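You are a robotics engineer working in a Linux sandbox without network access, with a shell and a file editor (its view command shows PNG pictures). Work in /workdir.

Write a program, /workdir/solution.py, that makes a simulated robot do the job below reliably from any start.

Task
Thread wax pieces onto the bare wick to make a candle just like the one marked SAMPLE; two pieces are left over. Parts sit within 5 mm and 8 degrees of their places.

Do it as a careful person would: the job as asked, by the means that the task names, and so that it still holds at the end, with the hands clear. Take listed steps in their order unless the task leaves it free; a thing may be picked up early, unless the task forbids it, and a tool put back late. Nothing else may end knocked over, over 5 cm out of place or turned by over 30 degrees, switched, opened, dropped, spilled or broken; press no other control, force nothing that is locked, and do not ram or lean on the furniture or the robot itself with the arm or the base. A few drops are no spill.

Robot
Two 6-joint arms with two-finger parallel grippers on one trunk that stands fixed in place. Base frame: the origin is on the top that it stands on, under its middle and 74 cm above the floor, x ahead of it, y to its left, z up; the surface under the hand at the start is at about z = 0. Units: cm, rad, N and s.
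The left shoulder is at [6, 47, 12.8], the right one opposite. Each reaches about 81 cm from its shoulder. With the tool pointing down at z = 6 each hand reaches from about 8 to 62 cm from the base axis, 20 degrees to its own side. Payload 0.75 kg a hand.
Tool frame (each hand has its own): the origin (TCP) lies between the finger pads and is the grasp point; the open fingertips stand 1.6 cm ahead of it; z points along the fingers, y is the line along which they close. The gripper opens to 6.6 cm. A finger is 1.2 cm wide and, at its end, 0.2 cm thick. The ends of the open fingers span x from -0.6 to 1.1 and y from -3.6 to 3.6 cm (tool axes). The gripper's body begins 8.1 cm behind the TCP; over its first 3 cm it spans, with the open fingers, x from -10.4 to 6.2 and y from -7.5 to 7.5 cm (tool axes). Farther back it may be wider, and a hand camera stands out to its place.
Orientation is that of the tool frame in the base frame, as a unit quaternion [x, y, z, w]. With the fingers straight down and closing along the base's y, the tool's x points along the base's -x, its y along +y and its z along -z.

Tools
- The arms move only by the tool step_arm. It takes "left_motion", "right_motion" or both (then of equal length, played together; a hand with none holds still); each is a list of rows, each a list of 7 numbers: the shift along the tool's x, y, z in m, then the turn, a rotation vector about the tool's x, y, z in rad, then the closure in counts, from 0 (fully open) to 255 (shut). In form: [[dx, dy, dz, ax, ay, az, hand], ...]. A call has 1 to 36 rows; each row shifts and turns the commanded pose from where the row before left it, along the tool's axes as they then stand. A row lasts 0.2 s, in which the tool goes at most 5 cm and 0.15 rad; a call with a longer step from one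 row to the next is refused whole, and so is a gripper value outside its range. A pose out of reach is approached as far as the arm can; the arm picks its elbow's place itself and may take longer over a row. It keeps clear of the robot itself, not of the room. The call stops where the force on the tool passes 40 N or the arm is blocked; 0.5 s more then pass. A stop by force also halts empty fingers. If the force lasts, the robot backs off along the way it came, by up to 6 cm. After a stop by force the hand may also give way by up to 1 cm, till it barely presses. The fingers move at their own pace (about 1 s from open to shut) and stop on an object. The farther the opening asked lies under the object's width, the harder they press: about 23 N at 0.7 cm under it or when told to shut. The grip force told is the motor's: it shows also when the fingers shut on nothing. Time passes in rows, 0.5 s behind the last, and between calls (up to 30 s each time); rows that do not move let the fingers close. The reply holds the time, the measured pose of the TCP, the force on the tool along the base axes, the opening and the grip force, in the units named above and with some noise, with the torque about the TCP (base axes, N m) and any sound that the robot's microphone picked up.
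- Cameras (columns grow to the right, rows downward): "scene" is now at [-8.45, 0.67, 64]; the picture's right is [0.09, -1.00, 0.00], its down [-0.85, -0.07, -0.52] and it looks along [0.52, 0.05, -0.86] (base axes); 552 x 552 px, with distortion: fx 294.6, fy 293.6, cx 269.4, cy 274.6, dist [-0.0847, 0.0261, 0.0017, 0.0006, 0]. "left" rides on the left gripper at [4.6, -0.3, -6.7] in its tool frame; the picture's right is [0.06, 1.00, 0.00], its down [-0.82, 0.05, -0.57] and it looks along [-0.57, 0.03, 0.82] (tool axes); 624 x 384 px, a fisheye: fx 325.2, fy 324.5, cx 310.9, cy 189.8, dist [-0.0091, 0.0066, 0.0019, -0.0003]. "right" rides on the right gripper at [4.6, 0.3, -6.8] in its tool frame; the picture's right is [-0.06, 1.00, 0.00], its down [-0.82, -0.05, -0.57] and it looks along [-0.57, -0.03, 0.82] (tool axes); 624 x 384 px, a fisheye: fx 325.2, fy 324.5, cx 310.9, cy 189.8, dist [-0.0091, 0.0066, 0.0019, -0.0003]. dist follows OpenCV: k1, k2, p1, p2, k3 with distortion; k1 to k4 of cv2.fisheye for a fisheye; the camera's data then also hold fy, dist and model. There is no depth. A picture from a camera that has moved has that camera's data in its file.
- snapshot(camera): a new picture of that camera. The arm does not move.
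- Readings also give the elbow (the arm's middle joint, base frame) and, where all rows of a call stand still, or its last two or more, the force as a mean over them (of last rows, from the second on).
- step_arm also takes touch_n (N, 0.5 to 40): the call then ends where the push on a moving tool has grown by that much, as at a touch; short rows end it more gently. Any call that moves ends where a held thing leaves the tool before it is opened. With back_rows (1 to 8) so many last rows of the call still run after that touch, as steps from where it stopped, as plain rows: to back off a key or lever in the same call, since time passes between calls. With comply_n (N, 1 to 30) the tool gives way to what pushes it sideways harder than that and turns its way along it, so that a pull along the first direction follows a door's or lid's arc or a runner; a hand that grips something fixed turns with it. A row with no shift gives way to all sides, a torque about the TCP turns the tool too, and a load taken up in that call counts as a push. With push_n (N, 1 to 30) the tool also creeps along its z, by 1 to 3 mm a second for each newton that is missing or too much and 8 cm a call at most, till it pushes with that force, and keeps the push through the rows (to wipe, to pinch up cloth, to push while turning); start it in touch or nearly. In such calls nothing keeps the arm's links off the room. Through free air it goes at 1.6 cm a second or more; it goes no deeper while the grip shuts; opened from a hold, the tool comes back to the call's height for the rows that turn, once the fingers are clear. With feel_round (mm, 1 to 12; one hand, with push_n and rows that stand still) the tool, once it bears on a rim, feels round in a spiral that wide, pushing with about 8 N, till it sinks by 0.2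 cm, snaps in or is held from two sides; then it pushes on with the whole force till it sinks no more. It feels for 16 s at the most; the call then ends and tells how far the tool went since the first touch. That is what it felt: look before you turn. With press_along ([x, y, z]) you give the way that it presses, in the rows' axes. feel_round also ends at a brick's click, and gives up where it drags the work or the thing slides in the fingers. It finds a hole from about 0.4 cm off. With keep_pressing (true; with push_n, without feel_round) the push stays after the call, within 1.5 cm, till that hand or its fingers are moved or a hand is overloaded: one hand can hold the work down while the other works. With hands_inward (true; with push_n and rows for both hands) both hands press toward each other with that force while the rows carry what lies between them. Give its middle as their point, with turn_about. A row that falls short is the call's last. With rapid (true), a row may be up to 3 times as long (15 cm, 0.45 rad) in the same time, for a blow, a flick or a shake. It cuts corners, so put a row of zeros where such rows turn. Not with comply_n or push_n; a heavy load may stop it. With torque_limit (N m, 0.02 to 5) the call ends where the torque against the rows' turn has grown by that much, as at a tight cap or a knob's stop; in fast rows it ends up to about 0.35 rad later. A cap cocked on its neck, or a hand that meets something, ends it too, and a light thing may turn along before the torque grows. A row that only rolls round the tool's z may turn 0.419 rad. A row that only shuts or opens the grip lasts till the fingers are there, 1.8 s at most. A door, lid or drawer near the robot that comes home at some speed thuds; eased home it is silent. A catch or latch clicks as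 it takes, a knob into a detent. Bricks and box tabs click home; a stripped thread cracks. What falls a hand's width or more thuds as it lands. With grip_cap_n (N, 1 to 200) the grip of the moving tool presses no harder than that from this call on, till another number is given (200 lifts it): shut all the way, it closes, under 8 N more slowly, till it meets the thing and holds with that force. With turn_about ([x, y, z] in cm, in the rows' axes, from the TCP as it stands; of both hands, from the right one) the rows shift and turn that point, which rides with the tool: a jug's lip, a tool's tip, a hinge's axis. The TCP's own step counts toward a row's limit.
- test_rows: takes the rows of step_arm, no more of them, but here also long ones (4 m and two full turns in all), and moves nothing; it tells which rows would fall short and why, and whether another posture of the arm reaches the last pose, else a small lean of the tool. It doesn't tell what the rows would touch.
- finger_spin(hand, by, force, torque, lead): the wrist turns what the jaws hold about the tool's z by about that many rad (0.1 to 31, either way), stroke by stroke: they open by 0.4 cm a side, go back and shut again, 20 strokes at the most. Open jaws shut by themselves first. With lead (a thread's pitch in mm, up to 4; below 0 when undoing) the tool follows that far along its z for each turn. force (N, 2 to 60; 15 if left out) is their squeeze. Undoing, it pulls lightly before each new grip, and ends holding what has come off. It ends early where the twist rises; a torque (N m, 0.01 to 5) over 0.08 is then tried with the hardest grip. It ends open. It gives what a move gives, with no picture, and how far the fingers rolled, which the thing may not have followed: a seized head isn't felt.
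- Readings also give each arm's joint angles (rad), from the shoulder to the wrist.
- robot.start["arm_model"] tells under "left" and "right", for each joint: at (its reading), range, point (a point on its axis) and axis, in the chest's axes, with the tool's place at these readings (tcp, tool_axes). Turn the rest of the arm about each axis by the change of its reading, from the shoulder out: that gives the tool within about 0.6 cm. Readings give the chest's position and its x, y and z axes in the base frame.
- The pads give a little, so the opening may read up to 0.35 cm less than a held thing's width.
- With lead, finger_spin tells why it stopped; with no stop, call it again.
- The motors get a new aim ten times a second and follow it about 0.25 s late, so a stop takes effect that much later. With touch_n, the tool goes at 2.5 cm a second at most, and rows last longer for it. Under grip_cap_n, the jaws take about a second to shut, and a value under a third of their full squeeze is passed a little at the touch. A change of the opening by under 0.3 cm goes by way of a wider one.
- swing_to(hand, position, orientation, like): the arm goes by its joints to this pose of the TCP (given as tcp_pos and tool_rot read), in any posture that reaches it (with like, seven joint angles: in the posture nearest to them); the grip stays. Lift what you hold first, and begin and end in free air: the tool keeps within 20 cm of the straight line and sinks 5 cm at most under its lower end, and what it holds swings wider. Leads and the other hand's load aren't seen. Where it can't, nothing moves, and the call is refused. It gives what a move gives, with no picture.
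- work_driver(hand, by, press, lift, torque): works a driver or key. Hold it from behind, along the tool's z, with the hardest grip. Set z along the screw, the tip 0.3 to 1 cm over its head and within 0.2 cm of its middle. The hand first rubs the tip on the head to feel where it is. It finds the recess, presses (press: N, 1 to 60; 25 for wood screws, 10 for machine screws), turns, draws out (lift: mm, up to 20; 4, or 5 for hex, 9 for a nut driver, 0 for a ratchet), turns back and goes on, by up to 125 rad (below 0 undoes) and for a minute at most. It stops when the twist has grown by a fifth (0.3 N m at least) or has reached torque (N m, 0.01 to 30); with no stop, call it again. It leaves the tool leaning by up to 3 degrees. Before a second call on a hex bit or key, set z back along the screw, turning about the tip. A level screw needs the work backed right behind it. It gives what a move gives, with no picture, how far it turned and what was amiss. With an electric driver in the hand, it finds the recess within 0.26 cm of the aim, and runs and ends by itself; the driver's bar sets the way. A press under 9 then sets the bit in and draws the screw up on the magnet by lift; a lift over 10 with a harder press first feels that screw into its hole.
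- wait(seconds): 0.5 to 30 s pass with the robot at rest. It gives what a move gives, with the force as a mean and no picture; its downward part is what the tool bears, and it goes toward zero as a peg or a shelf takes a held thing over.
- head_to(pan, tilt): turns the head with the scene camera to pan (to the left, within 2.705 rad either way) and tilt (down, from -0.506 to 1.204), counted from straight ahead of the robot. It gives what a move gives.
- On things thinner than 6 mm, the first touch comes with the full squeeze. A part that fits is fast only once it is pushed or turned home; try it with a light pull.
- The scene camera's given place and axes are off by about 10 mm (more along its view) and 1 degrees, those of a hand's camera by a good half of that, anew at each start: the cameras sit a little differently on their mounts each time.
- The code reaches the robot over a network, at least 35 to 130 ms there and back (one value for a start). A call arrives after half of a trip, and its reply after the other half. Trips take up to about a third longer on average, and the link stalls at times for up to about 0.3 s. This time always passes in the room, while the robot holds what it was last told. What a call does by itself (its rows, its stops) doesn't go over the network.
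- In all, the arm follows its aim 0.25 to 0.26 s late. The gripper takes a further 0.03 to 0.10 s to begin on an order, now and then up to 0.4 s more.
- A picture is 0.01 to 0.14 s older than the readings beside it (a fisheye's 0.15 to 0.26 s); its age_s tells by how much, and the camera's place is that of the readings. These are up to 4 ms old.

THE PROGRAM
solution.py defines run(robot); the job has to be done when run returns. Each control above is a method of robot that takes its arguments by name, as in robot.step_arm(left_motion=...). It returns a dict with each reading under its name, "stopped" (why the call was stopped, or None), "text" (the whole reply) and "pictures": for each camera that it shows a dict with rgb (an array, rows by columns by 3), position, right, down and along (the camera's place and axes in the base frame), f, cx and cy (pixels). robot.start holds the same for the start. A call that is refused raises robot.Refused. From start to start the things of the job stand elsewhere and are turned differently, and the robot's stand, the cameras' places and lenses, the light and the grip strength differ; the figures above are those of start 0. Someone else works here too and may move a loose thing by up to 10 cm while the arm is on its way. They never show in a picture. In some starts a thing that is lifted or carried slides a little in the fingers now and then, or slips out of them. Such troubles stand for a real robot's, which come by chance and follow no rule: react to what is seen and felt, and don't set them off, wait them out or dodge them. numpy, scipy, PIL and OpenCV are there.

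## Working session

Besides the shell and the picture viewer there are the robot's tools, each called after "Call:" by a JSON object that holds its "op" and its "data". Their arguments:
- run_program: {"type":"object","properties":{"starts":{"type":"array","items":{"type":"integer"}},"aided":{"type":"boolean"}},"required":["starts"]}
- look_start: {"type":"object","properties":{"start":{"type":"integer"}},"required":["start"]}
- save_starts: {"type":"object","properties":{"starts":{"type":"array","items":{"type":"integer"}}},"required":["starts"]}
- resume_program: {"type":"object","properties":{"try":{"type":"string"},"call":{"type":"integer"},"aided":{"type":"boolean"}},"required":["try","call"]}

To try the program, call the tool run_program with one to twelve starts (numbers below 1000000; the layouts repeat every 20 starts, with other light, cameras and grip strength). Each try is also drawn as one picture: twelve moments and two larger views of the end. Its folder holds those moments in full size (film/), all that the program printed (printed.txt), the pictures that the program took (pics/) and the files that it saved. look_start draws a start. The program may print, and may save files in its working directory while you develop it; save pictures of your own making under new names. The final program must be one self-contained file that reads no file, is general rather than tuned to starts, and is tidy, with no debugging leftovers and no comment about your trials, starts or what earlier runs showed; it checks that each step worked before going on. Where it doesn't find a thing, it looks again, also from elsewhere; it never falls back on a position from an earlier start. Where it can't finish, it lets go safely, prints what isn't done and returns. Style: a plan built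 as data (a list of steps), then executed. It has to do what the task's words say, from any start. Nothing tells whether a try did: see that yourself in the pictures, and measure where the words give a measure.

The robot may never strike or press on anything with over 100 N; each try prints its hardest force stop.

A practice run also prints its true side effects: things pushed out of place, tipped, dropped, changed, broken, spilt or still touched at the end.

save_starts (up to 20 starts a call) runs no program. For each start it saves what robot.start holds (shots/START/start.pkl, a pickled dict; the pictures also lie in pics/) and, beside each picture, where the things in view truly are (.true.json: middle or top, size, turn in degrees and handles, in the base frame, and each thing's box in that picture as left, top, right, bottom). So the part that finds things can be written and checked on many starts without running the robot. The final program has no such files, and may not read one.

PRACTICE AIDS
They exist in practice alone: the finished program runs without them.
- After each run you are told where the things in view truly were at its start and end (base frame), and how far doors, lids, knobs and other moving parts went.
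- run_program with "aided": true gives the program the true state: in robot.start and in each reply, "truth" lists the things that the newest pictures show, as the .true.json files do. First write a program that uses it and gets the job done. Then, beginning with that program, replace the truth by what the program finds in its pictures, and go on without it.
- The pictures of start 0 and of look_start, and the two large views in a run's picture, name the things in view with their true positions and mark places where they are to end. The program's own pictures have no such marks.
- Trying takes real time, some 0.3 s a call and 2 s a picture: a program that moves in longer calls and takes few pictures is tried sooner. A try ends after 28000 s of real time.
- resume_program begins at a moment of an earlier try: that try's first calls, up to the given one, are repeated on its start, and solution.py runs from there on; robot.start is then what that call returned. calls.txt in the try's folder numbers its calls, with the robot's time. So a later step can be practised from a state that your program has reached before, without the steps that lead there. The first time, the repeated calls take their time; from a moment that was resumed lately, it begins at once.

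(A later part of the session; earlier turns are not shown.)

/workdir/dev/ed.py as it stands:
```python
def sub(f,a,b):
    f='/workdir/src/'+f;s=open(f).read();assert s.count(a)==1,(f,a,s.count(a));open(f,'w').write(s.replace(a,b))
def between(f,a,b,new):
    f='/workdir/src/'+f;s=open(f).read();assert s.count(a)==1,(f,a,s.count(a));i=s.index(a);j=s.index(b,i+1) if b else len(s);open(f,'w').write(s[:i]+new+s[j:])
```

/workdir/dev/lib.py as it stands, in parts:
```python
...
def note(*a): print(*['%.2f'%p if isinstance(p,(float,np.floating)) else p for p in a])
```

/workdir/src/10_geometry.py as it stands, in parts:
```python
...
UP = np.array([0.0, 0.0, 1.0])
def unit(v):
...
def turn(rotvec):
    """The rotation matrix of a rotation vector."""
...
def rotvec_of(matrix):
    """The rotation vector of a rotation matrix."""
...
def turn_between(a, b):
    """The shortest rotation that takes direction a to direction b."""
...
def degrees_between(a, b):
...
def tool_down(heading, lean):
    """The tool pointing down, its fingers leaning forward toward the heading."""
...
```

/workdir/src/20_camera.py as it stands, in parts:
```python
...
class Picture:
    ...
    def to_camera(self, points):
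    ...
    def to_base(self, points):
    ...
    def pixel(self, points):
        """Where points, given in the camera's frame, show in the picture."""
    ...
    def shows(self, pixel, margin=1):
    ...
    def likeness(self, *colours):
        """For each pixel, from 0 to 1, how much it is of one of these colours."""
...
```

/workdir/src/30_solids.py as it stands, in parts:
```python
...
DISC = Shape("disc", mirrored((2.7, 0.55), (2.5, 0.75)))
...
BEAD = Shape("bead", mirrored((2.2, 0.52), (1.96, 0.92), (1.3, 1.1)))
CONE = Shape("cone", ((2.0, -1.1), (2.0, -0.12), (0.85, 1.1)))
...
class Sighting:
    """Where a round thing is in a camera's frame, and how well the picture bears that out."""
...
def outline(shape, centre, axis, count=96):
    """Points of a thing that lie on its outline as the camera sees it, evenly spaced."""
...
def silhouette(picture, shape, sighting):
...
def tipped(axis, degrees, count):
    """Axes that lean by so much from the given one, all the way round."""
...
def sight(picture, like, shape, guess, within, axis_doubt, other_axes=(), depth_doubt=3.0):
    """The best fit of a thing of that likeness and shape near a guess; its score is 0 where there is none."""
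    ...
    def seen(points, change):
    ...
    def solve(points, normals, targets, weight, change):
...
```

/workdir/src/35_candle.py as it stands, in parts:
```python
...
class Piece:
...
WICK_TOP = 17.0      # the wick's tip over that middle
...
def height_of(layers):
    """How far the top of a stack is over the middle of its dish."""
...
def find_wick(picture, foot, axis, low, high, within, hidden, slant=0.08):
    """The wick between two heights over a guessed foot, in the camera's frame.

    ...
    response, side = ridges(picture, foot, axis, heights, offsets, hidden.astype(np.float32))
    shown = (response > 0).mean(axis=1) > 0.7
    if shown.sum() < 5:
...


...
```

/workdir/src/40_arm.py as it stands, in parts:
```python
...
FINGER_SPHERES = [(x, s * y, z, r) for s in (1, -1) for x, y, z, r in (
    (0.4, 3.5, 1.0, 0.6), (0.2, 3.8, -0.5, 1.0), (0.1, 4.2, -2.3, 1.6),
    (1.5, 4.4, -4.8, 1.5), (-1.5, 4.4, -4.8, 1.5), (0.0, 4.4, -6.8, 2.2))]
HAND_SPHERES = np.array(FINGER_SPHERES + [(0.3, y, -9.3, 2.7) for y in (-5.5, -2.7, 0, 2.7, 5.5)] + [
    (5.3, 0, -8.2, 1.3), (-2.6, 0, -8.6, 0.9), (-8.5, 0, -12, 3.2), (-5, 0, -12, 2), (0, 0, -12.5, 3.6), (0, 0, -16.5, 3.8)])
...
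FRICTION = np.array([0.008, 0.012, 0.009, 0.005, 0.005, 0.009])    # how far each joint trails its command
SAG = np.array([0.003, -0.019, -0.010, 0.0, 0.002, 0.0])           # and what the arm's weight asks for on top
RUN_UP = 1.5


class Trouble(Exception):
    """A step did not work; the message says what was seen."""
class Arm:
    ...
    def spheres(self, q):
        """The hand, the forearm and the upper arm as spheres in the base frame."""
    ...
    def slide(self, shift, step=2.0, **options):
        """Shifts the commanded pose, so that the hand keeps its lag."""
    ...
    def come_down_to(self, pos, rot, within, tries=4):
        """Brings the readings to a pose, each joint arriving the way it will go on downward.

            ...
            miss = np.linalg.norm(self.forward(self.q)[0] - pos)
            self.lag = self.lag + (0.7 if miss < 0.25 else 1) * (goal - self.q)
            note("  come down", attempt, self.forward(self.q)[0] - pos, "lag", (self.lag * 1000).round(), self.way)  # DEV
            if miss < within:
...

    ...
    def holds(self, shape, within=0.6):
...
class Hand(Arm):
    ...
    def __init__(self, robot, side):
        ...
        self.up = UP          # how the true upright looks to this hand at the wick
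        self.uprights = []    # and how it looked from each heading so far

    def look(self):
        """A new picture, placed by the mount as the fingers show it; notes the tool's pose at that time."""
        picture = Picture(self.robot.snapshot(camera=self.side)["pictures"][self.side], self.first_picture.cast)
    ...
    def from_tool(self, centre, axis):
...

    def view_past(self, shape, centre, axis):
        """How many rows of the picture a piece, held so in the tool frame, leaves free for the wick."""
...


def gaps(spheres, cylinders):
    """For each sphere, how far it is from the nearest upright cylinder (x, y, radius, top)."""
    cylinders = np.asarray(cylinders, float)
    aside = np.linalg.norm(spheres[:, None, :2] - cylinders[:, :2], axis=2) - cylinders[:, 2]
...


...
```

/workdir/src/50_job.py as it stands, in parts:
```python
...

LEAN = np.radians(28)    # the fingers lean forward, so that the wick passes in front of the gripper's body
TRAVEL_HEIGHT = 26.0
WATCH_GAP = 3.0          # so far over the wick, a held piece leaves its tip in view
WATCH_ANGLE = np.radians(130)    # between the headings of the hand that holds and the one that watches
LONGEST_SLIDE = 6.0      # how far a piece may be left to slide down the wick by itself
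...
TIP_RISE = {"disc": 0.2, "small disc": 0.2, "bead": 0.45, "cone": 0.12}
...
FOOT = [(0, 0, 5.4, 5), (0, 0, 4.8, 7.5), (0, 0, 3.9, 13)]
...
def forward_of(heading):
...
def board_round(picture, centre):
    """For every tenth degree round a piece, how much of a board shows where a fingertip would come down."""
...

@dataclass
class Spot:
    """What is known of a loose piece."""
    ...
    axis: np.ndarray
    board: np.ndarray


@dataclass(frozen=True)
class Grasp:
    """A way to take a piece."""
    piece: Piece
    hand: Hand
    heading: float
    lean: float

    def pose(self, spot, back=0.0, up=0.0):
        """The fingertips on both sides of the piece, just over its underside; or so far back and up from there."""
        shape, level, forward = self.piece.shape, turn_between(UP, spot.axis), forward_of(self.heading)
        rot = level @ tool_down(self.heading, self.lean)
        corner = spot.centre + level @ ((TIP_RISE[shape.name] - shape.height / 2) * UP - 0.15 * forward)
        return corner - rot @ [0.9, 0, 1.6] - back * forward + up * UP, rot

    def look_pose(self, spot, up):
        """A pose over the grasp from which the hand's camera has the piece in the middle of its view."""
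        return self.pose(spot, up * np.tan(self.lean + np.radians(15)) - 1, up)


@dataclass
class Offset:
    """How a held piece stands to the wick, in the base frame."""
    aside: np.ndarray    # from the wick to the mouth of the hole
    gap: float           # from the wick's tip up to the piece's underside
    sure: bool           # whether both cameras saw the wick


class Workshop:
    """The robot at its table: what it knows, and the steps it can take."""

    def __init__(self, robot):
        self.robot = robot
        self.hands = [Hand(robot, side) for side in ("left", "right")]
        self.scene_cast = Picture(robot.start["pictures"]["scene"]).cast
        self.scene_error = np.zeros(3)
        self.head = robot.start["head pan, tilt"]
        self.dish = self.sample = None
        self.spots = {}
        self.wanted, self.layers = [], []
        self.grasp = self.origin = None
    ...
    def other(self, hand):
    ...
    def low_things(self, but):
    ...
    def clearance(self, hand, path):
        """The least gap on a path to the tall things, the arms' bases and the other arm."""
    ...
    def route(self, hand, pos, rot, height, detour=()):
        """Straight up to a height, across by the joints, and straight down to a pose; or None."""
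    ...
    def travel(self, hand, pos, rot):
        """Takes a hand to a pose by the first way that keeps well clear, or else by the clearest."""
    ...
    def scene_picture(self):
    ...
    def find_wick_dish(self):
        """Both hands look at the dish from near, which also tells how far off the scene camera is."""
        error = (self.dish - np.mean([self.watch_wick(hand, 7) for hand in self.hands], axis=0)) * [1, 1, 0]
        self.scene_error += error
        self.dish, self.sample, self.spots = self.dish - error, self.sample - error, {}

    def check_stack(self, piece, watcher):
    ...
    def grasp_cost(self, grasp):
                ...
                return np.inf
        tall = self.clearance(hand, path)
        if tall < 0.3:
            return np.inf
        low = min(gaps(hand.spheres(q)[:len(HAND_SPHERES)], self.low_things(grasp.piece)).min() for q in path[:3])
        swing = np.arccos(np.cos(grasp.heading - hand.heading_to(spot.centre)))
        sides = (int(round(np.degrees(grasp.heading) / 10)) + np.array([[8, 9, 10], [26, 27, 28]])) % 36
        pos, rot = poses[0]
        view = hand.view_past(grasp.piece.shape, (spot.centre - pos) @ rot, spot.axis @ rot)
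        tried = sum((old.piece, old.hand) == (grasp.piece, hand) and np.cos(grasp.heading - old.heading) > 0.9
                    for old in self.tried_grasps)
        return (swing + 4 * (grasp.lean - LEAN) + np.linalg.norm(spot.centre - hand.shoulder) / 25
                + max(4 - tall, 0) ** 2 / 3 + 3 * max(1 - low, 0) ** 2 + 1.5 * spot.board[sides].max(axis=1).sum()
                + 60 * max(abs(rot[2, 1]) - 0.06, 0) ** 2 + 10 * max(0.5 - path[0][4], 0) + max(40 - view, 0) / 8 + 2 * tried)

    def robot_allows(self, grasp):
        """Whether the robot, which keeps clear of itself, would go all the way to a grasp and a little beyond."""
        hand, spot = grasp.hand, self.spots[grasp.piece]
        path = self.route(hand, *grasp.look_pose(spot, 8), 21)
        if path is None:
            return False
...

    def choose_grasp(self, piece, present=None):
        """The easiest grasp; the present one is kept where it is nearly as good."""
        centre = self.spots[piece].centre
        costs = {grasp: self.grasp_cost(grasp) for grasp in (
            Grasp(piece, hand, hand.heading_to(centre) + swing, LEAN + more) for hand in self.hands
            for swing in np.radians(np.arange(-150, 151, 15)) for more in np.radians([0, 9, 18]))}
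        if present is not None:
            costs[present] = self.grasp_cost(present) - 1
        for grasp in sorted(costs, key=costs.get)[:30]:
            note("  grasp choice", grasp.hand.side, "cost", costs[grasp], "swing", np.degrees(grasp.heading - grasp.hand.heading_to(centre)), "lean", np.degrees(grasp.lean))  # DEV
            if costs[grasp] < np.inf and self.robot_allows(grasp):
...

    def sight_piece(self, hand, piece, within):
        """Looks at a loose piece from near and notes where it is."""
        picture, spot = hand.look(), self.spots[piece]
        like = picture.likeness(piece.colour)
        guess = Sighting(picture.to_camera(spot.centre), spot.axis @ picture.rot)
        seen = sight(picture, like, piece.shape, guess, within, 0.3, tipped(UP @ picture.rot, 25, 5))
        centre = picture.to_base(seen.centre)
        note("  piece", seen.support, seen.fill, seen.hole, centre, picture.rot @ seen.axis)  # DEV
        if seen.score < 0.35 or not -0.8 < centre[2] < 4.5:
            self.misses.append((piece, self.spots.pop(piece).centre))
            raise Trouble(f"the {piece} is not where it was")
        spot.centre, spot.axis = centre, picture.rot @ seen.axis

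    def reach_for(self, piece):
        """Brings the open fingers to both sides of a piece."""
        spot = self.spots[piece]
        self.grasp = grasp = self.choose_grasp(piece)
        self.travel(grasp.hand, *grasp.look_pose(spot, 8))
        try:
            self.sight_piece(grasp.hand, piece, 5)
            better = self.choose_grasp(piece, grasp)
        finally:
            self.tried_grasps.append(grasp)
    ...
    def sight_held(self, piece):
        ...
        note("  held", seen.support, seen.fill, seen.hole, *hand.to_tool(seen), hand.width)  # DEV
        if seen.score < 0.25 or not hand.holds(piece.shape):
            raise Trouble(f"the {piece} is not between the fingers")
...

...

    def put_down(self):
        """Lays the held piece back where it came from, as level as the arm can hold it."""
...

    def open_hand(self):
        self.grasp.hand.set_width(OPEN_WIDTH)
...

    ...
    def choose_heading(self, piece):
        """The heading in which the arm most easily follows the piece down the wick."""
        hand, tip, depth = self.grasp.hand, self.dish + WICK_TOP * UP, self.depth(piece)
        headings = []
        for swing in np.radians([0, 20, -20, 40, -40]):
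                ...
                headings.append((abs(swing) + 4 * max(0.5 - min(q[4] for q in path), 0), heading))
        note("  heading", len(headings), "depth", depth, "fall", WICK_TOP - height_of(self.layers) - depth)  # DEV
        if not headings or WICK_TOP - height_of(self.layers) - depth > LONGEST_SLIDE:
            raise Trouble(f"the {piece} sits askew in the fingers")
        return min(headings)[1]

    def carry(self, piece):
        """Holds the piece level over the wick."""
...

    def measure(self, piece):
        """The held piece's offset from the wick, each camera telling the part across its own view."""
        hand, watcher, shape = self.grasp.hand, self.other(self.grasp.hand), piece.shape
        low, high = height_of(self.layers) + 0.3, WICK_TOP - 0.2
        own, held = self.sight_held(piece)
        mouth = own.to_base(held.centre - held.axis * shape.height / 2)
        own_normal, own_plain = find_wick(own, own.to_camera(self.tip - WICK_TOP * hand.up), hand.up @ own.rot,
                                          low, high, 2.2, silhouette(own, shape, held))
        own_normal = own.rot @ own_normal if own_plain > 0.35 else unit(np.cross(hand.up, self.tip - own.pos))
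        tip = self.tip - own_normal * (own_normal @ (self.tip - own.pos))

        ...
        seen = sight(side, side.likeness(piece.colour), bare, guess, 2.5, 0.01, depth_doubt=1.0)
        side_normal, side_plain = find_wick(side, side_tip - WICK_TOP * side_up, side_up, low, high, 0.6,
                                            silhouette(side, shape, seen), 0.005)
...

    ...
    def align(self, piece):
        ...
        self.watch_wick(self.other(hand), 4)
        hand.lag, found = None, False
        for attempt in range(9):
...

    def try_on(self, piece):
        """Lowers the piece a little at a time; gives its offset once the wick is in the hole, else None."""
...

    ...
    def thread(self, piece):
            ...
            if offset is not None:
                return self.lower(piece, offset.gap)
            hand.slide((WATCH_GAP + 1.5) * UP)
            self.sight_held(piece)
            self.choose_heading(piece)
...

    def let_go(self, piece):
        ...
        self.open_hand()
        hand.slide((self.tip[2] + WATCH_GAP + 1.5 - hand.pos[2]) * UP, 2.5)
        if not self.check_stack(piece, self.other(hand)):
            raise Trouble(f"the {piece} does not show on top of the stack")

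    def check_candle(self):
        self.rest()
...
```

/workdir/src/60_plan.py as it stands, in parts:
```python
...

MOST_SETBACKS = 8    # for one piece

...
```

```bash
cd /workdir/dev; python3 - <<'E'
from ed import *
sub('35_candle.py',"shown = (response > 0).mean(axis=1) > 0.7","shown = (response > 0).mean(axis=1) > 0.9")
A='40_arm.py'
sub(A,"""            self.lag = self.lag + (0.7 if miss < 0.25 else 1) * (goal - self.q)
""","""            usual = self.way * FRICTION + SAG
            self.lag = np.clip(self.lag + (0.7 if miss < 0.25 else 1) * (goal - self.q), usual - MOST_LAG, usual + MOST_LAG)
""")
sub(A,"RUN_UP = 1.5\n","MOST_LAG = 0.018    # beyond that, something is in the way and is not to be pressed on\nRUN_UP = 1.5\n")
between(A,"    def view_past(","\n\ndef gaps(",'''    def view_under(self, shape, centre, axis):
        """The depths under a piece, held so in the tool frame, at which this camera sees a wick."""
        held, picture, depths = self.from_tool(centre, axis), self.first_picture, np.arange(0.1, 10, 0.1)
        pixels = picture.pixel(held.centre - np.outer(shape.height / 2 + depths, held.axis))
        rim = picture.pixel(outline(shape, held.centre, held.axis, 24))[:, 1].min()
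        return depths[picture.shows(pixels) & (pixels[:, 1] < rim)]
''')
sub(A,"""        self.uprights = []    # and how it looked from each heading so far
""","""        self.uprights = []    # and how it looked from each heading so far
        self.tip_error = np.zeros(3)    # how far from its place the wick's tip is by this hand's readings
        self.tip_doubt = 1.7
""")
J='50_job.py'
sub(J,"""WATCH_GAP = 3.0          # so far over the wick, a held piece leaves its tip in view
""","""WATCH_GAP = 5.5          # so far over the wick, a held piece leaves its tip in view
FIRST_GAP, LAST_GAP = 2.2, 0.6    # the gaps at which the hole is set over the wick
""")
sub(J,"""        error = (self.dish - np.mean([self.watch_wick(hand, 7) for hand in self.hands], axis=0)) * [1, 1, 0]
        self.scene_error += error
        self.dish, self.sample, self.spots = self.dish - error, self.sample - error, {}
""","""        feet = [self.watch_wick(hand, 7) for hand in self.hands]
        error = (self.dish - np.mean(feet, axis=0)) * [1, 1, 0]
        self.scene_error += error
        self.dish, self.sample, self.spots = self.dish - error, self.sample - error, {}
        tip = np.mean([foot + WICK_TOP * hand.up for foot, hand in zip(feet, self.hands)], axis=0)
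        for hand in self.hands:
            hand.tip_error = tip - self.dish - WICK_TOP * UP
""")
sub(J,"""        view = hand.view_past(grasp.piece.shape, (spot.centre - pos) @ rot, spot.axis @ rot)
""","""        view = hand.view_under(grasp.piece.shape, (spot.centre - pos) @ rot, spot.axis @ rot)
""")
sub(J,"max(40 - view, 0) / 8 + 2 * tried)","max(20 - np.sum(view > FIRST_GAP + 0.6), 0) / 5 + 2 * tried)")
sub(J,"""        if seen.score < 0.35 or not -0.8 < centre[2] < 4.5:
""","""        least = 0.2 if np.linalg.norm(seen.centre - guess.centre) < 1 else 0.38
        if seen.score < least or not -1.5 < centre[2] < 6:
""")
sub(J,"if seen.score < 0.25 or not hand.holds(piece.shape):","if seen.score < 0.2 or not hand.holds(piece.shape):")
between(J,"    def carry(self","    def measure(",'''    def expected_tip(self):
        return self.dish + WICK_TOP * UP + self.grasp.hand.tip_error

    def carry(self, piece):
        """Holds the piece level over the wick."""
        self.heading, self.tip = self.choose_heading(piece), self.expected_tip()
        self.over_wick, self.carries = True, self.carries + 1
        self.travel(self.grasp.hand, *self.level_pose(piece, self.tip + WATCH_GAP * UP, self.heading))

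''')
sub(J,"""        low, high = height_of(self.layers) + 0.3, WICK_TOP - 0.2
""","""        low = height_of(self.layers) + 0.3
""")
sub(J,"""        own_normal, own_plain = find_wick(own, own.to_camera(self.tip - WICK_TOP * hand.up), hand.up @ own.rot,
                                          low, high, 2.2, silhouette(own, shape, held))
""","""        sideways = hand.rot[:, 1]
        foot = self.tip + sideways * (sideways @ (self.expected_tip() - self.tip)) - WICK_TOP * hand.up
        own_normal, own_plain = find_wick(own, own.to_camera(foot), hand.up @ own.rot, low, WICK_TOP - 0.5,
                                          hand.tip_doubt, silhouette(own, shape, held))
""")
sub(J,"side_up, low, high, 0.6,","side_up, low, WICK_TOP - 0.2, 0.6,")
between(J,"        hand.lag, found = None, False","    def try_on(",'''        hand.lag, found, gap = None, False, FIRST_GAP
        for attempt in range(10):
            hand.come_down_to(*self.level_pose(piece, self.tip + gap * UP, self.heading), 0.1, 1 if gap > LAST_GAP else 3)
            before, offset = self.tip, self.measure(piece)
            found = found or offset.sure
            if attempt == 3 and not found:
                raise Trouble("the wick does not show under the piece")
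            level = degrees_between(hand.rot @ self.held[1], hand.up) < 4
            if found and level and np.linalg.norm(offset.aside) < 0.13 + 0.01 * attempt and offset.gap < 1.0:
                return offset
            steady = offset.sure and np.linalg.norm(self.tip - before) < 1
            gap = LAST_GAP if steady else max(gap - 0.7, LAST_GAP)
        raise Trouble(f"the {piece} does not come to rest over the wick")

''')
sub(J,"""                return self.lower(piece, offset.gap)
            hand.slide((WATCH_GAP + 1.5) * UP)
""","""                return self.lower(piece, offset.gap)
            hand.slide((WATCH_GAP + 1) * UP)
""")
sub(J,"(self.tip[2] + WATCH_GAP + 1.5 - hand.pos[2])","(self.tip[2] + 4.5 - hand.pos[2])")
sub(J,"""            raise Trouble(f"the {piece} does not show on top of the stack")
""","""            raise Trouble(f"the {piece} does not show on top of the stack")
        hand.tip_error, hand.tip_doubt = self.tip - self.dish - WICK_TOP * UP, 1.1
""")
E
sed -n '/def thread/,/def check_candle/p' ../src/50_job.py
```

```text
    def thread(self, piece):
        """Sets the piece on the wick and lowers it to the stack."""
        hand = self.grasp.hand
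        for _ in range(3):
            offset = self.try_on(piece)
            if offset is not None:
                return self.lower(piece, offset.gap)
            hand.slide((WATCH_GAP + 1) * UP)
            self.sight_held(piece)
            self.choose_heading(piece)
        raise Trouble(f"the wick does not enter the {piece}")

    def let_go(self, piece):
        """Opens the fingers, lifts them off the wick and checks that the piece lies on the stack."""
        hand = self.grasp.hand
        self.open_hand()
        hand.slide((self.tip[2] + 4.5 - hand.pos[2]) * UP, 2.5)
        if not self.check_stack(piece, self.other(hand)):
            raise Trouble(f"the {piece} does not show on top of the stack")
        hand.tip_error, hand.tip_doubt = self.tip - self.dish - WICK_TOP * UP, 1.1

    def check_candle(self):
```

```bash
cd /workdir/dev; python3 - <<'E'
from ed import *
J='50_job.py'
sub(J,"""LEAN = np.radians(28)    # the fingers lean forward, so that the wick passes in front of the gripper's body
""","""LEANS = np.radians([28, 37, 46])    # the fingers lean forward, so that the wick passes in front of the gripper's body
LEAN = LEANS[0]
""")
between(J,"@dataclass(frozen=True)\nclass Grasp:","@dataclass\nclass Offset",'''@dataclass(frozen=True)
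class Grasp:
    """A way to take a piece; the lean counts from the piece's own axis."""
    piece: Piece
    hand: Hand
    heading: float
    lean: float

    def seat(self):
        """The piece's middle in the tool frame, with the fingertips just over its underside."""
        shape, rot = self.piece.shape, tool_down(0, np.clip(self.lean, LEANS[0], LEANS[-1]))
        return [0.9, 0, 1.6] + np.array([0.15, 0, shape.height / 2 - TIP_RISE[shape.name]]) @ rot

    def pose(self, spot, back=0.0, up=0.0):
        """The fingertips on both sides of the piece; or so far back and up from there."""
        rot = turn_between(UP, spot.axis) @ tool_down(self.heading, self.lean)
        return spot.centre - rot @ self.seat() - back * forward_of(self.heading) + up * UP, rot

    def look_pose(self, spot, up):
        """A pose over the grasp from which the hand's camera has the piece in the middle of its view."""
        lean = np.arcsin(self.pose(spot)[1][:, 2] @ forward_of(self.heading))
        return self.pose(spot, up * np.tan(min(lean, LEANS[-1]) + np.radians(15)) - 1, up)


def grasps_of(piece, spot, hand):
    """The grasps to choose from; a piece that lies steeply may also be taken just to be laid down flat."""
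    headings = list(hand.heading_to(spot.centre) + np.radians(np.arange(-150, 151, 15)))
    steep = degrees_between(spot.axis, UP) > 12
    if steep:
        headings += [np.arctan2(way * spot.axis[1], way * spot.axis[0]) for way in (1, -1)]
    for heading in headings:
        slope = np.arctan2(spot.axis @ forward_of(heading), spot.axis[2])
        for lean in (*LEANS, *(LEANS + slope if steep else ())):
            yield Grasp(piece, hand, heading, lean)


def height_of_body(hand, q):
    """How far the hand, apart from its fingers, keeps over the table."""
    body = hand.spheres(q)[len(FINGER_SPHERES):]
    return (body[:, 2] - body[:, 3]).min()


''')
between(J,"        tall = self.clearance(hand, path)\n","    def robot_allows(",'''        tall = self.clearance(hand, path)
        if tall < 0.3 or height_of_body(hand, path[0]) < 1:
            return np.inf
        low = min(gaps(hand.spheres(q)[:len(HAND_SPHERES)], self.low_things(grasp.piece)).min() for q in path[:3])
        swing = np.arccos(np.cos(grasp.heading - hand.heading_to(spot.centre)))
        sides = (int(round(np.degrees(grasp.heading) / 10)) + np.array([[8, 9, 10], [26, 27, 28]])) % 36
        rot = poses[0][1]
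        if grasp.lean in LEANS:
            view = hand.view_under(grasp.piece.shape, grasp.seat(), spot.axis @ rot)
            hold = 4 * (grasp.lean - LEAN) + max(20 - np.sum(view > FIRST_GAP + 0.6), 0) / 5
        else:
            hold = 4 + 2 * max(abs(grasp.lean) - LEAN, 0)
        tried = sum((old.piece, old.hand) == (grasp.piece, hand) and np.cos(grasp.heading - old.heading) > 0.9
                    for old in self.tried_grasps)
        return (hold + swing + np.linalg.norm(spot.centre - hand.shoulder) / 25 + 2 * tried
                + max(4 - tall, 0) ** 2 / 3 + 3 * max(1 - low, 0) ** 2 + 1.5 * spot.board[sides].max(axis=1).sum()
                + 60 * max(abs(rot[2, 1]) - 0.06, 0) ** 2 + 10 * max(0.5 - path[0][4], 0))

''')
sub(J,"""        centre = self.spots[piece].centre
        costs = {grasp: self.grasp_cost(grasp) for grasp in (
            Grasp(piece, hand, hand.heading_to(centre) + swing, LEAN + more) for hand in self.hands
            for swing in np.radians(np.arange(-150, 151, 15)) for more in np.radians([0, 9, 18]))}
""","""        costs = {grasp: self.grasp_cost(grasp) for hand in self.hands for grasp in grasps_of(piece, self.spots[piece], hand)}
""")
sub(J,"grasp.hand.heading_to(centre)), \"lean\"","grasp.hand.heading_to(self.spots[piece].centre)), \"lean\"")
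between(J,"    def sight_piece(","    def reach_for(",'''    def sight_piece(self, hand, piece, within):
        """Looks at a loose piece from near and notes where it is and how it lies."""
        picture, spot, shape = hand.look(), self.spots[piece], piece.shape
        like, up = picture.likeness(piece.colour), UP @ picture.rot
        guess = Sighting(picture.to_camera(spot.centre), spot.axis @ picture.rot)
        seen = sight(picture, like, shape, guess, within, 0.3, tipped(guess.axis, 25, 5))
        if seen.score < 0.6 and not spot.seen_near:
            axes = tipped(up, 50, 8) + tipped(up, 90, 10) + (tipped(up, 135, 8) + [-up] if shape is CONE else [])
            fallen = max((sight(picture, like, shape, Sighting(guess.centre, axis), within, 0.3) for axis in axes),
                         key=lambda fit: fit.score)
            seen = fallen if fallen.score > max(seen.score + 0.1, 0.45) else seen
        centre, axis = picture.to_base(seen.centre), picture.rot @ seen.axis
        note("  piece", seen.support, seen.fill, seen.hole, centre, axis)  # DEV
        nearest = min((other for other in self.spots if other.colour == piece.colour),
                      key=lambda other: np.linalg.norm(self.spots[other].centre - centre))
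        least = 0.2 if np.linalg.norm(centre - spot.centre) < 1 else 0.38
        if seen.score < least or not -1.5 < centre[2] < 7 or nearest != piece:
            self.misses.append((piece, self.spots.pop(piece).centre))
            raise Trouble(f"the {piece} is not where it was")
        spot.centre, spot.axis, spot.seen_near = centre, -axis if axis[2] < 0 and shape is not CONE else axis, True

''')
sub(J,"""    board: np.ndarray

""","""    board: np.ndarray
    seen_near: bool = False

""")
between(J,"    def put_down(","    def open_hand(",'''    def free_places(self, piece):
        """Places on the bare table with room all round, best first."""
        self.survey()
        picture, things = self.scene_picture(), self.low_things(piece) + FOOT
        places = np.mgrid[12:49:3, -36:37:3, 0:1].reshape(3, -1).T + piece.shape.height / 2 * UP
        room = gaps(np.column_stack([places - 5 * UP, np.zeros(len(places))]), [(*thing[:3], 30) for thing in things])
        bare = np.array([board_round(picture, place).max() < 0.3 for place in places])
        costs = np.abs(places[:, 1]) / 10 + np.linalg.norm(places - self.origin.centre, axis=1) / 20 - np.minimum(room, 8)
        return [places[k] for k in np.argsort(costs) if bare[k] and room[k] > 4.5][:15]

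    def laying_poses(self, place):
        """The poses that set the held piece down at a place, the most level first."""
        hand, shape, (centre, axis) = self.grasp.hand, self.grasp.piece.shape, self.held
        axis = -axis if axis[2] > 0 and shape is not CONE else axis
        for part in np.linspace(1, 0, 11):
            for heading in [hand.heading_to(place) + swing for swing in np.radians([0, 40, -40])] + [self.grasp.heading]:
                rot = tool_down(heading, LEAN)
                rot = turn(part * rotvec_of(turn_between(rot @ axis, UP))) @ rot
                slope = np.arccos(np.clip((rot @ axis)[2], -1, 1))
                rise = max(r * np.sin(slope) - z * np.cos(slope) for r, z in shape.rings) - shape.height / 2
                pos = place + (rise + 0.3) * UP - rot @ centre
                q = hand.solve(pos, rot)
                if (q is not None and height_of_body(hand, q) > 1.5 and self.clearance(hand, [q]) > 1
                        and gaps(hand.spheres(q)[:len(HAND_SPHERES)], self.low_things(self.grasp.piece)).min() > 0
                        and self.route(hand, pos, rot, 21) is not None):
                    yield slope, pos, rot

    def put_down(self):
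        """Lays the held piece down as level as the arm can hold it: where there is room, or else where it came from."""
        hand, piece = self.grasp.hand, self.grasp.piece
        places = self.free_places(piece) if hand.holds(piece.shape) else []
        fallback = (np.pi, *self.grasp.pose(self.origin, 0, 0.3))
        poses = [next(self.laying_poses(place), fallback) for place in places + [self.origin.centre]]
        slope, pos, rot = min(poses, key=lambda pose: round(pose[0] / 0.3))
        note("  put down", len(places), "slope", np.degrees(slope), pos)  # DEV
        self.travel(hand, pos + 3 * UP, rot)
        self.over_wick = False
        hand.slide((pos - hand.pos)[2] * UP, 0.7)
        self.open_hand()
        self.tried_grasps = [grasp for grasp in self.tried_grasps if grasp.lean in LEANS]

''')
sub(J,"""        hand, tip, depth = self.grasp.hand, self.dish + WICK_TOP * UP, self.depth(piece)
""","""        hand, tip, depth = self.grasp.hand, self.expected_tip(), self.depth(piece)
        bare, view = WICK_TOP - height_of(self.layers), hand.view_under(piece.shape, *self.held) - LAST_GAP
""")
sub(J,"""        if not headings or WICK_TOP - height_of(self.layers) - depth > LONGEST_SLIDE:
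""","""        if not headings or bare - depth > LONGEST_SLIDE or np.sum((view > 0.5) & (view < bare - 0.3)) < 5:
""")
sub(J,""""fall", WICK_TOP - height_of(self.layers) - depth)""",""""fall", bare - depth, "view", view[[0, -1]] if len(view) else None)""")
sub(J,"""        self.over_wick, self.carries = True, self.carries + 1
""","""        if self.carries:
            self.grasp.hand.tip_doubt = 2.4
        self.over_wick, self.carries = True, self.carries + 1
""")
sub('60_plan.py',"MOST_SETBACKS = 8 ","MOST_SETBACKS = 10 ")
E
cat > t38.py <<'E'
from lib import *
class H: pass
for shape in (DISC,BEAD,CONE):
  for lean in LEANS:
    g=Grasp(Piece('x',shape),None,0.7,lean);sp=Spot(np.array([30,3,1.]),unit(np.array([.1,.2,1])),None)
    level,forward=turn_between(UP,sp.axis),forward_of(0.7);rot=level@tool_down(0.7,lean)
    old=sp.centre+level@((TIP_RISE[shape.name]-shape.height/2)*UP-0.15*forward)-rot@[0.9,0,1.6]
    print(g.pose(sp)[0]-old,g.seat())
sp=Spot(np.array([30,3,1.]),unit(np.array([1,.2,.5])),None)
class Hd:
    def heading_to(s,p): return 0.
for g in list(grasps_of(Piece('x',DISC),sp,Hd()))[-12:]: print(np.degrees([g.heading,g.lean,np.arcsin(g.pose(sp)[1][:,2]@forward_of(g.heading))]))
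E
python3 t38.py
```

```text
[0. 0. 0.] [0.51 0.   1.18]
[0. 0. 0.] [0.45 0.   1.25]
[0. 0. 0.] [0.4  0.   1.33]
[0. 0. 0.] [0.46 0.   1.1 ]
[0. 0. 0.] [0.39 0.   1.17]
[0. 0. 0.] [0.33 0.   1.26]
[ 0. -0.  0.] [0.31 0.   0.81]
[0. 0. 0.] [0.19 0.   0.91]
[0. 0. 0.] [0.09 0.   1.03]
[ 11.31  28.   -35.88]
[ 11.31  37.   -26.88]
[ 11.31  46.   -17.88]
[11.31 91.88 28.  ]
[ 11.31 100.88  37.  ]
[ 11.31 109.88  46.  ]
[-168.69   28.     88.12]
[-168.69   37.     79.12]
[-168.69   46.     70.12]
[-168.69  -35.88   28.  ]
[-168.69  -26.88   37.  ]
[-168.69  -17.88   46.  ]
```

```bash
cd /workdir; ls; ls dev src; wc -l src/*.py; cat dev/build.sh
```

```text
dev
pics
runs
shots
solution.py
src
src_old1
src_old2
src_old3
start0
v
dev:
base0.py
build.sh
cam0.py
col.py
crops.py
e1.py
e2.py
e3.py
e4.py
e5.py
e6.py
e7.py
e8.py
e9.py
ed.py
ev_looks.py
fits.pkl
kin0.py
lib.py
logs.py
looks.pkl
looks_res.pkl
low.py
mk_looks.py
mont.py
pieces.py
rec.py
replay.py
show.py
solution_011.py
summ.py
t1.py
t10.py
t11.py
t12.py
t13.py
t14.py
t15.py
t16.py
t17.py
t18.py
t19.py
t2.py
t20.py
t21.py
t22.py
t23.py
t24.py
t25.py
t26.py
t27.py
t28.py
t3.py
t30.py
t31.py
t32.py
t33.py
t34.py
t35.py
t36.py
t37.py
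t38.py
t4.py
t5.py
t6.py
t7.py
t8.py
t9.py
tips.py

src:
10_geometry.py
20_camera.py
30_solids.py
35_candle.py
40_arm.py
50_job.py
60_plan.py
   53 src/10_geometry.py
  122 src/20_camera.py
  269 src/30_solids.py
  235 src/35_candle.py
  251 src/40_arm.py
  682 src/50_job.py
   79 src/60_plan.py
 1691 total
#!/bin/bash
# build.sh [extra run file]: development build with the recorder
cd /workdir
cat src/*.py $1 dev/rec.py > solution.py && python3 -c "import ast;ast.parse(open('solution.py').read())"
```

```bash
cd /workdir; cat src/10_geometry.py src/20_camera.py
```

```text
from dataclasses import dataclass, field, replace
from itertools import permutations

import cv2
import numpy as np
from scipy import ndimage
from scipy.spatial.transform import Rotation

UP = np.array([0.0, 0.0, 1.0])


def unit(v):
    return v / np.linalg.norm(v, axis=-1, keepdims=True)


def turn(rotvec):
    """The rotation matrix of a rotation vector."""
    return cv2.Rodrigues(np.asarray(rotvec, float))[0]


def rotvec_of(matrix):
    """The rotation vector of a rotation matrix."""
    skew = np.array([matrix[2, 1] - matrix[1, 2], matrix[0, 2] - matrix[2, 0], matrix[1, 0] - matrix[0, 1]]) / 2
    if np.trace(matrix) > 2.99:
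        return skew
    return cv2.Rodrigues(matrix)[0].ravel()


def turn_between(a, b):
    """The shortest rotation that takes direction a to direction b."""
    axis = np.cross(a, b)
    size = np.linalg.norm(axis)
    return turn(axis / max(size, 1e-12) * np.arctan2(size, a @ b))


def degrees_between(a, b):
    return float(np.degrees(np.arccos(np.clip(unit(a) @ unit(b), -1, 1))))


def orthonormal(columns):
    u, _, vt = np.linalg.svd(np.array(columns, float).T)
    return u @ vt


def frame_along(axis):
    """A rotation whose z is the given axis."""
    x = unit(np.cross(np.eye(3)[np.argmin(np.abs(axis))], axis))
    return np.column_stack([x, np.cross(axis, x), axis])


def tool_down(heading, lean):
    """The tool pointing down, its fingers leaning forward toward the heading."""
    return turn(UP * heading) @ np.diag([-1.0, 1.0, -1.0]) @ turn([0, -lean, 0])


# ------------------------------------------------------------------ pictures

# For each colour, in log-chroma round white: the track it takes from gleam to shade,
# how far it strays from that, and the least brightness at which it can be told.
COLOURS = {
    "white": ([(0.0, 0.0), (0.06, -0.07), (0.13, -0.16)], 0.08, 52),
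    "red": ([(0.85, 0.02), (1.4, -0.05), (1.1, -0.45)], 0.24, 26),
    "pink": ([(0.37, 0.15), (0.52, 0.12), (0.53, -0.15)], 0.15, 40),
    "purple": ([(0.17, 0.37), (0.28, 0.6), (0.38, 0.3)], 0.17, 26),
    "blue": ([(-0.35, 0.7), (-0.12, 0.45), (0.02, 0.32)], 0.16, 22),
    "green": ([(-0.27, -0.22), (-0.45, -0.38), (-0.15, -0.66)], 0.19, 22),
    "yellow": ([(0.1, -0.68), (0.2, -1.05), (0.33, -1.45)], 0.13, 55),
    "orange": ([(0.44, -0.33), (0.53, -0.75), (0.72, -1.15)], 0.14, 60),
    "board": ([(-0.2, 0.17), (-0.16, 0.12), (-0.11, 0.06)], 0.08, 45),
}
WOOD_CHROMA = np.array([0.2, -0.38])
CLIPPED = 245    # a channel over this may truly be brighter, so it tells no tint


def soft(x):
    """A ramp from 0 at x = -1 to 1 at x = 1."""
    return np.clip(0.5 + 0.5 * x, 0, 1)


def log_chroma(rgb):
    logs = np.log(rgb + 5.0)
    return np.stack([logs[..., 0] - logs[..., 1], logs[..., 2] - logs[..., 1]], axis=-1)


class Picture:
    """A picture with its lens, and its colours freed of the camera's cast."""

    def __init__(self, data, cast=None):
        self.rgb = data["rgb"].astype(np.float32)
        self.pos = np.array(data["position"], float)
        self.rot = orthonormal([data["right"], data["down"], data["along"]])
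        self.focal = np.array([data["f"], data.get("fy", data["f"])])
        self.centre = np.array([data["cx"], data["cy"]])
        self.dist = np.r_[data.get("dist", []), np.zeros(5)]
        self.fisheye = data.get("model") == "fisheye"
        smooth = cv2.GaussianBlur(self.rgb, (0, 0), 0.8)
        self.cast = self.table_cast(smooth) if cast is None else cast
        self.chroma = log_chroma(smooth) - np.float32(self.cast)
        red, blue = self.chroma[..., 0], self.chroma[..., 1]
        red[(smooth[..., 0] > CLIPPED) & (red < 0)] = 0
        blue[(smooth[..., 1] > CLIPPED) & (blue > 0)] = 0
        self.light = smooth.max(axis=2)
        self.root = np.sqrt(self.rgb + 4)
        self.known = {}

    def table_cast(self, smooth):
        """The chroma of white, judged from the wooden top that fills most of the view."""
        grid = np.mgrid[2:56:0.7, -40:40:0.7, 0:1].reshape(3, -1).T
        local = self.to_camera(grid)
        at = self.pixel(local[local[:, 2] > 0.4 * np.linalg.norm(local, axis=1)])
        colours = self.sample(smooth, at[self.shows(at)])
        chroma = log_chroma(colours[colours.max(axis=1) > 90])
        warm = chroma[chroma[:, 0] - chroma[:, 1] > 0.35]
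        return np.median(warm, axis=0) - WOOD_CHROMA if len(warm) > 20 else np.array([0.08, -0.1])

    def to_camera(self, points):
        return (np.asarray(points) - self.pos) @ self.rot

    def to_base(self, points):
        return np.asarray(points) @ self.rot.T + self.pos

    def pixel(self, points):
        """Where points, given in the camera's frame, show in the picture."""
        k = self.dist
        if self.fisheye:
            off = np.hypot(points[..., 0], points[..., 1]) + 1e-12
            angle = np.arctan2(off, points[..., 2])
            bent = angle * np.polyval([k[3], k[2], k[1], k[0], 1], angle ** 2)
            return points[..., :2] * (bent / off)[..., None] * self.focal + self.centre
        x, y = points[..., 0] / points[..., 2], points[..., 1] / points[..., 2]
        r2 = x * x + y * y
        gain = np.polyval([k[4], k[1], k[0], 1], r2)
        return np.stack([x * gain + 2 * k[2] * x * y + k[3] * (r2 + 2 * x * x),
                         y * gain + k[2] * (r2 + 2 * y * y) + 2 * k[3] * x * y], axis=-1) * self.focal + self.centre

    def ray(self, pixel):
        """The direction, in the camera's frame, that a pixel looks along."""
        flat = (np.asarray(pixel, float) - self.centre) / self.focal
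        for _ in range(10):
            depth = np.ones(flat.shape[:-1] + (1,))
            if self.fisheye:
                angle = np.linalg.norm(flat, axis=-1, keepdims=True) + 1e-9
                depth = angle / np.tan(angle)
            ray = unit(np.concatenate([flat, depth], axis=-1))
            flat = flat + (pixel - self.pixel(ray)) / self.focal
        return ray

    def on_level(self, pixel, height):
        """The point of the base frame at that height which a pixel shows."""
        ray = self.ray(pixel) @ self.rot.T
        return self.pos + ray * (height - self.pos[2]) / ray[..., 2:]

    def shows(self, pixel, margin=1):
        rows, columns = self.rgb.shape[:2]
        x, y = pixel[..., 0], pixel[..., 1]
        return (x >= margin) & (y >= margin) & (x <= columns - 1 - margin) & (y <= rows - 1 - margin)

    @staticmethod
    def sample(image, pixel):
        """The image between its pixels."""
        if image.ndim == 3:
            return np.stack([Picture.sample(image[..., k], pixel) for k in range(image.shape[2])], axis=-1)
        return ndimage.map_coordinates(image, [pixel[..., 1], pixel[..., 0]], order=1, mode="nearest")

    def likeness(self, *colours):
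        """For each pixel, from 0 to 1, how much it is of one of these colours."""
        for colour in set(colours) - set(self.known):
            track, stray, least = COLOURS[colour]
            off = np.inf
            for start, end in zip(np.float32(track), np.float32(track[1:])):
                way, rest = end - start, self.chroma - start
                part = np.clip(rest @ way / (way @ way), 0, 1)
                off = np.minimum(off, np.hypot(rest[..., 0] - part * way[0], rest[..., 1] - part * way[1]))
            self.known[colour] = soft((stray - off) / (0.4 * stray)) * soft((self.light - least) / (0.25 * least))
        return np.max([self.known[colour] for colour in colours], axis=0)
```

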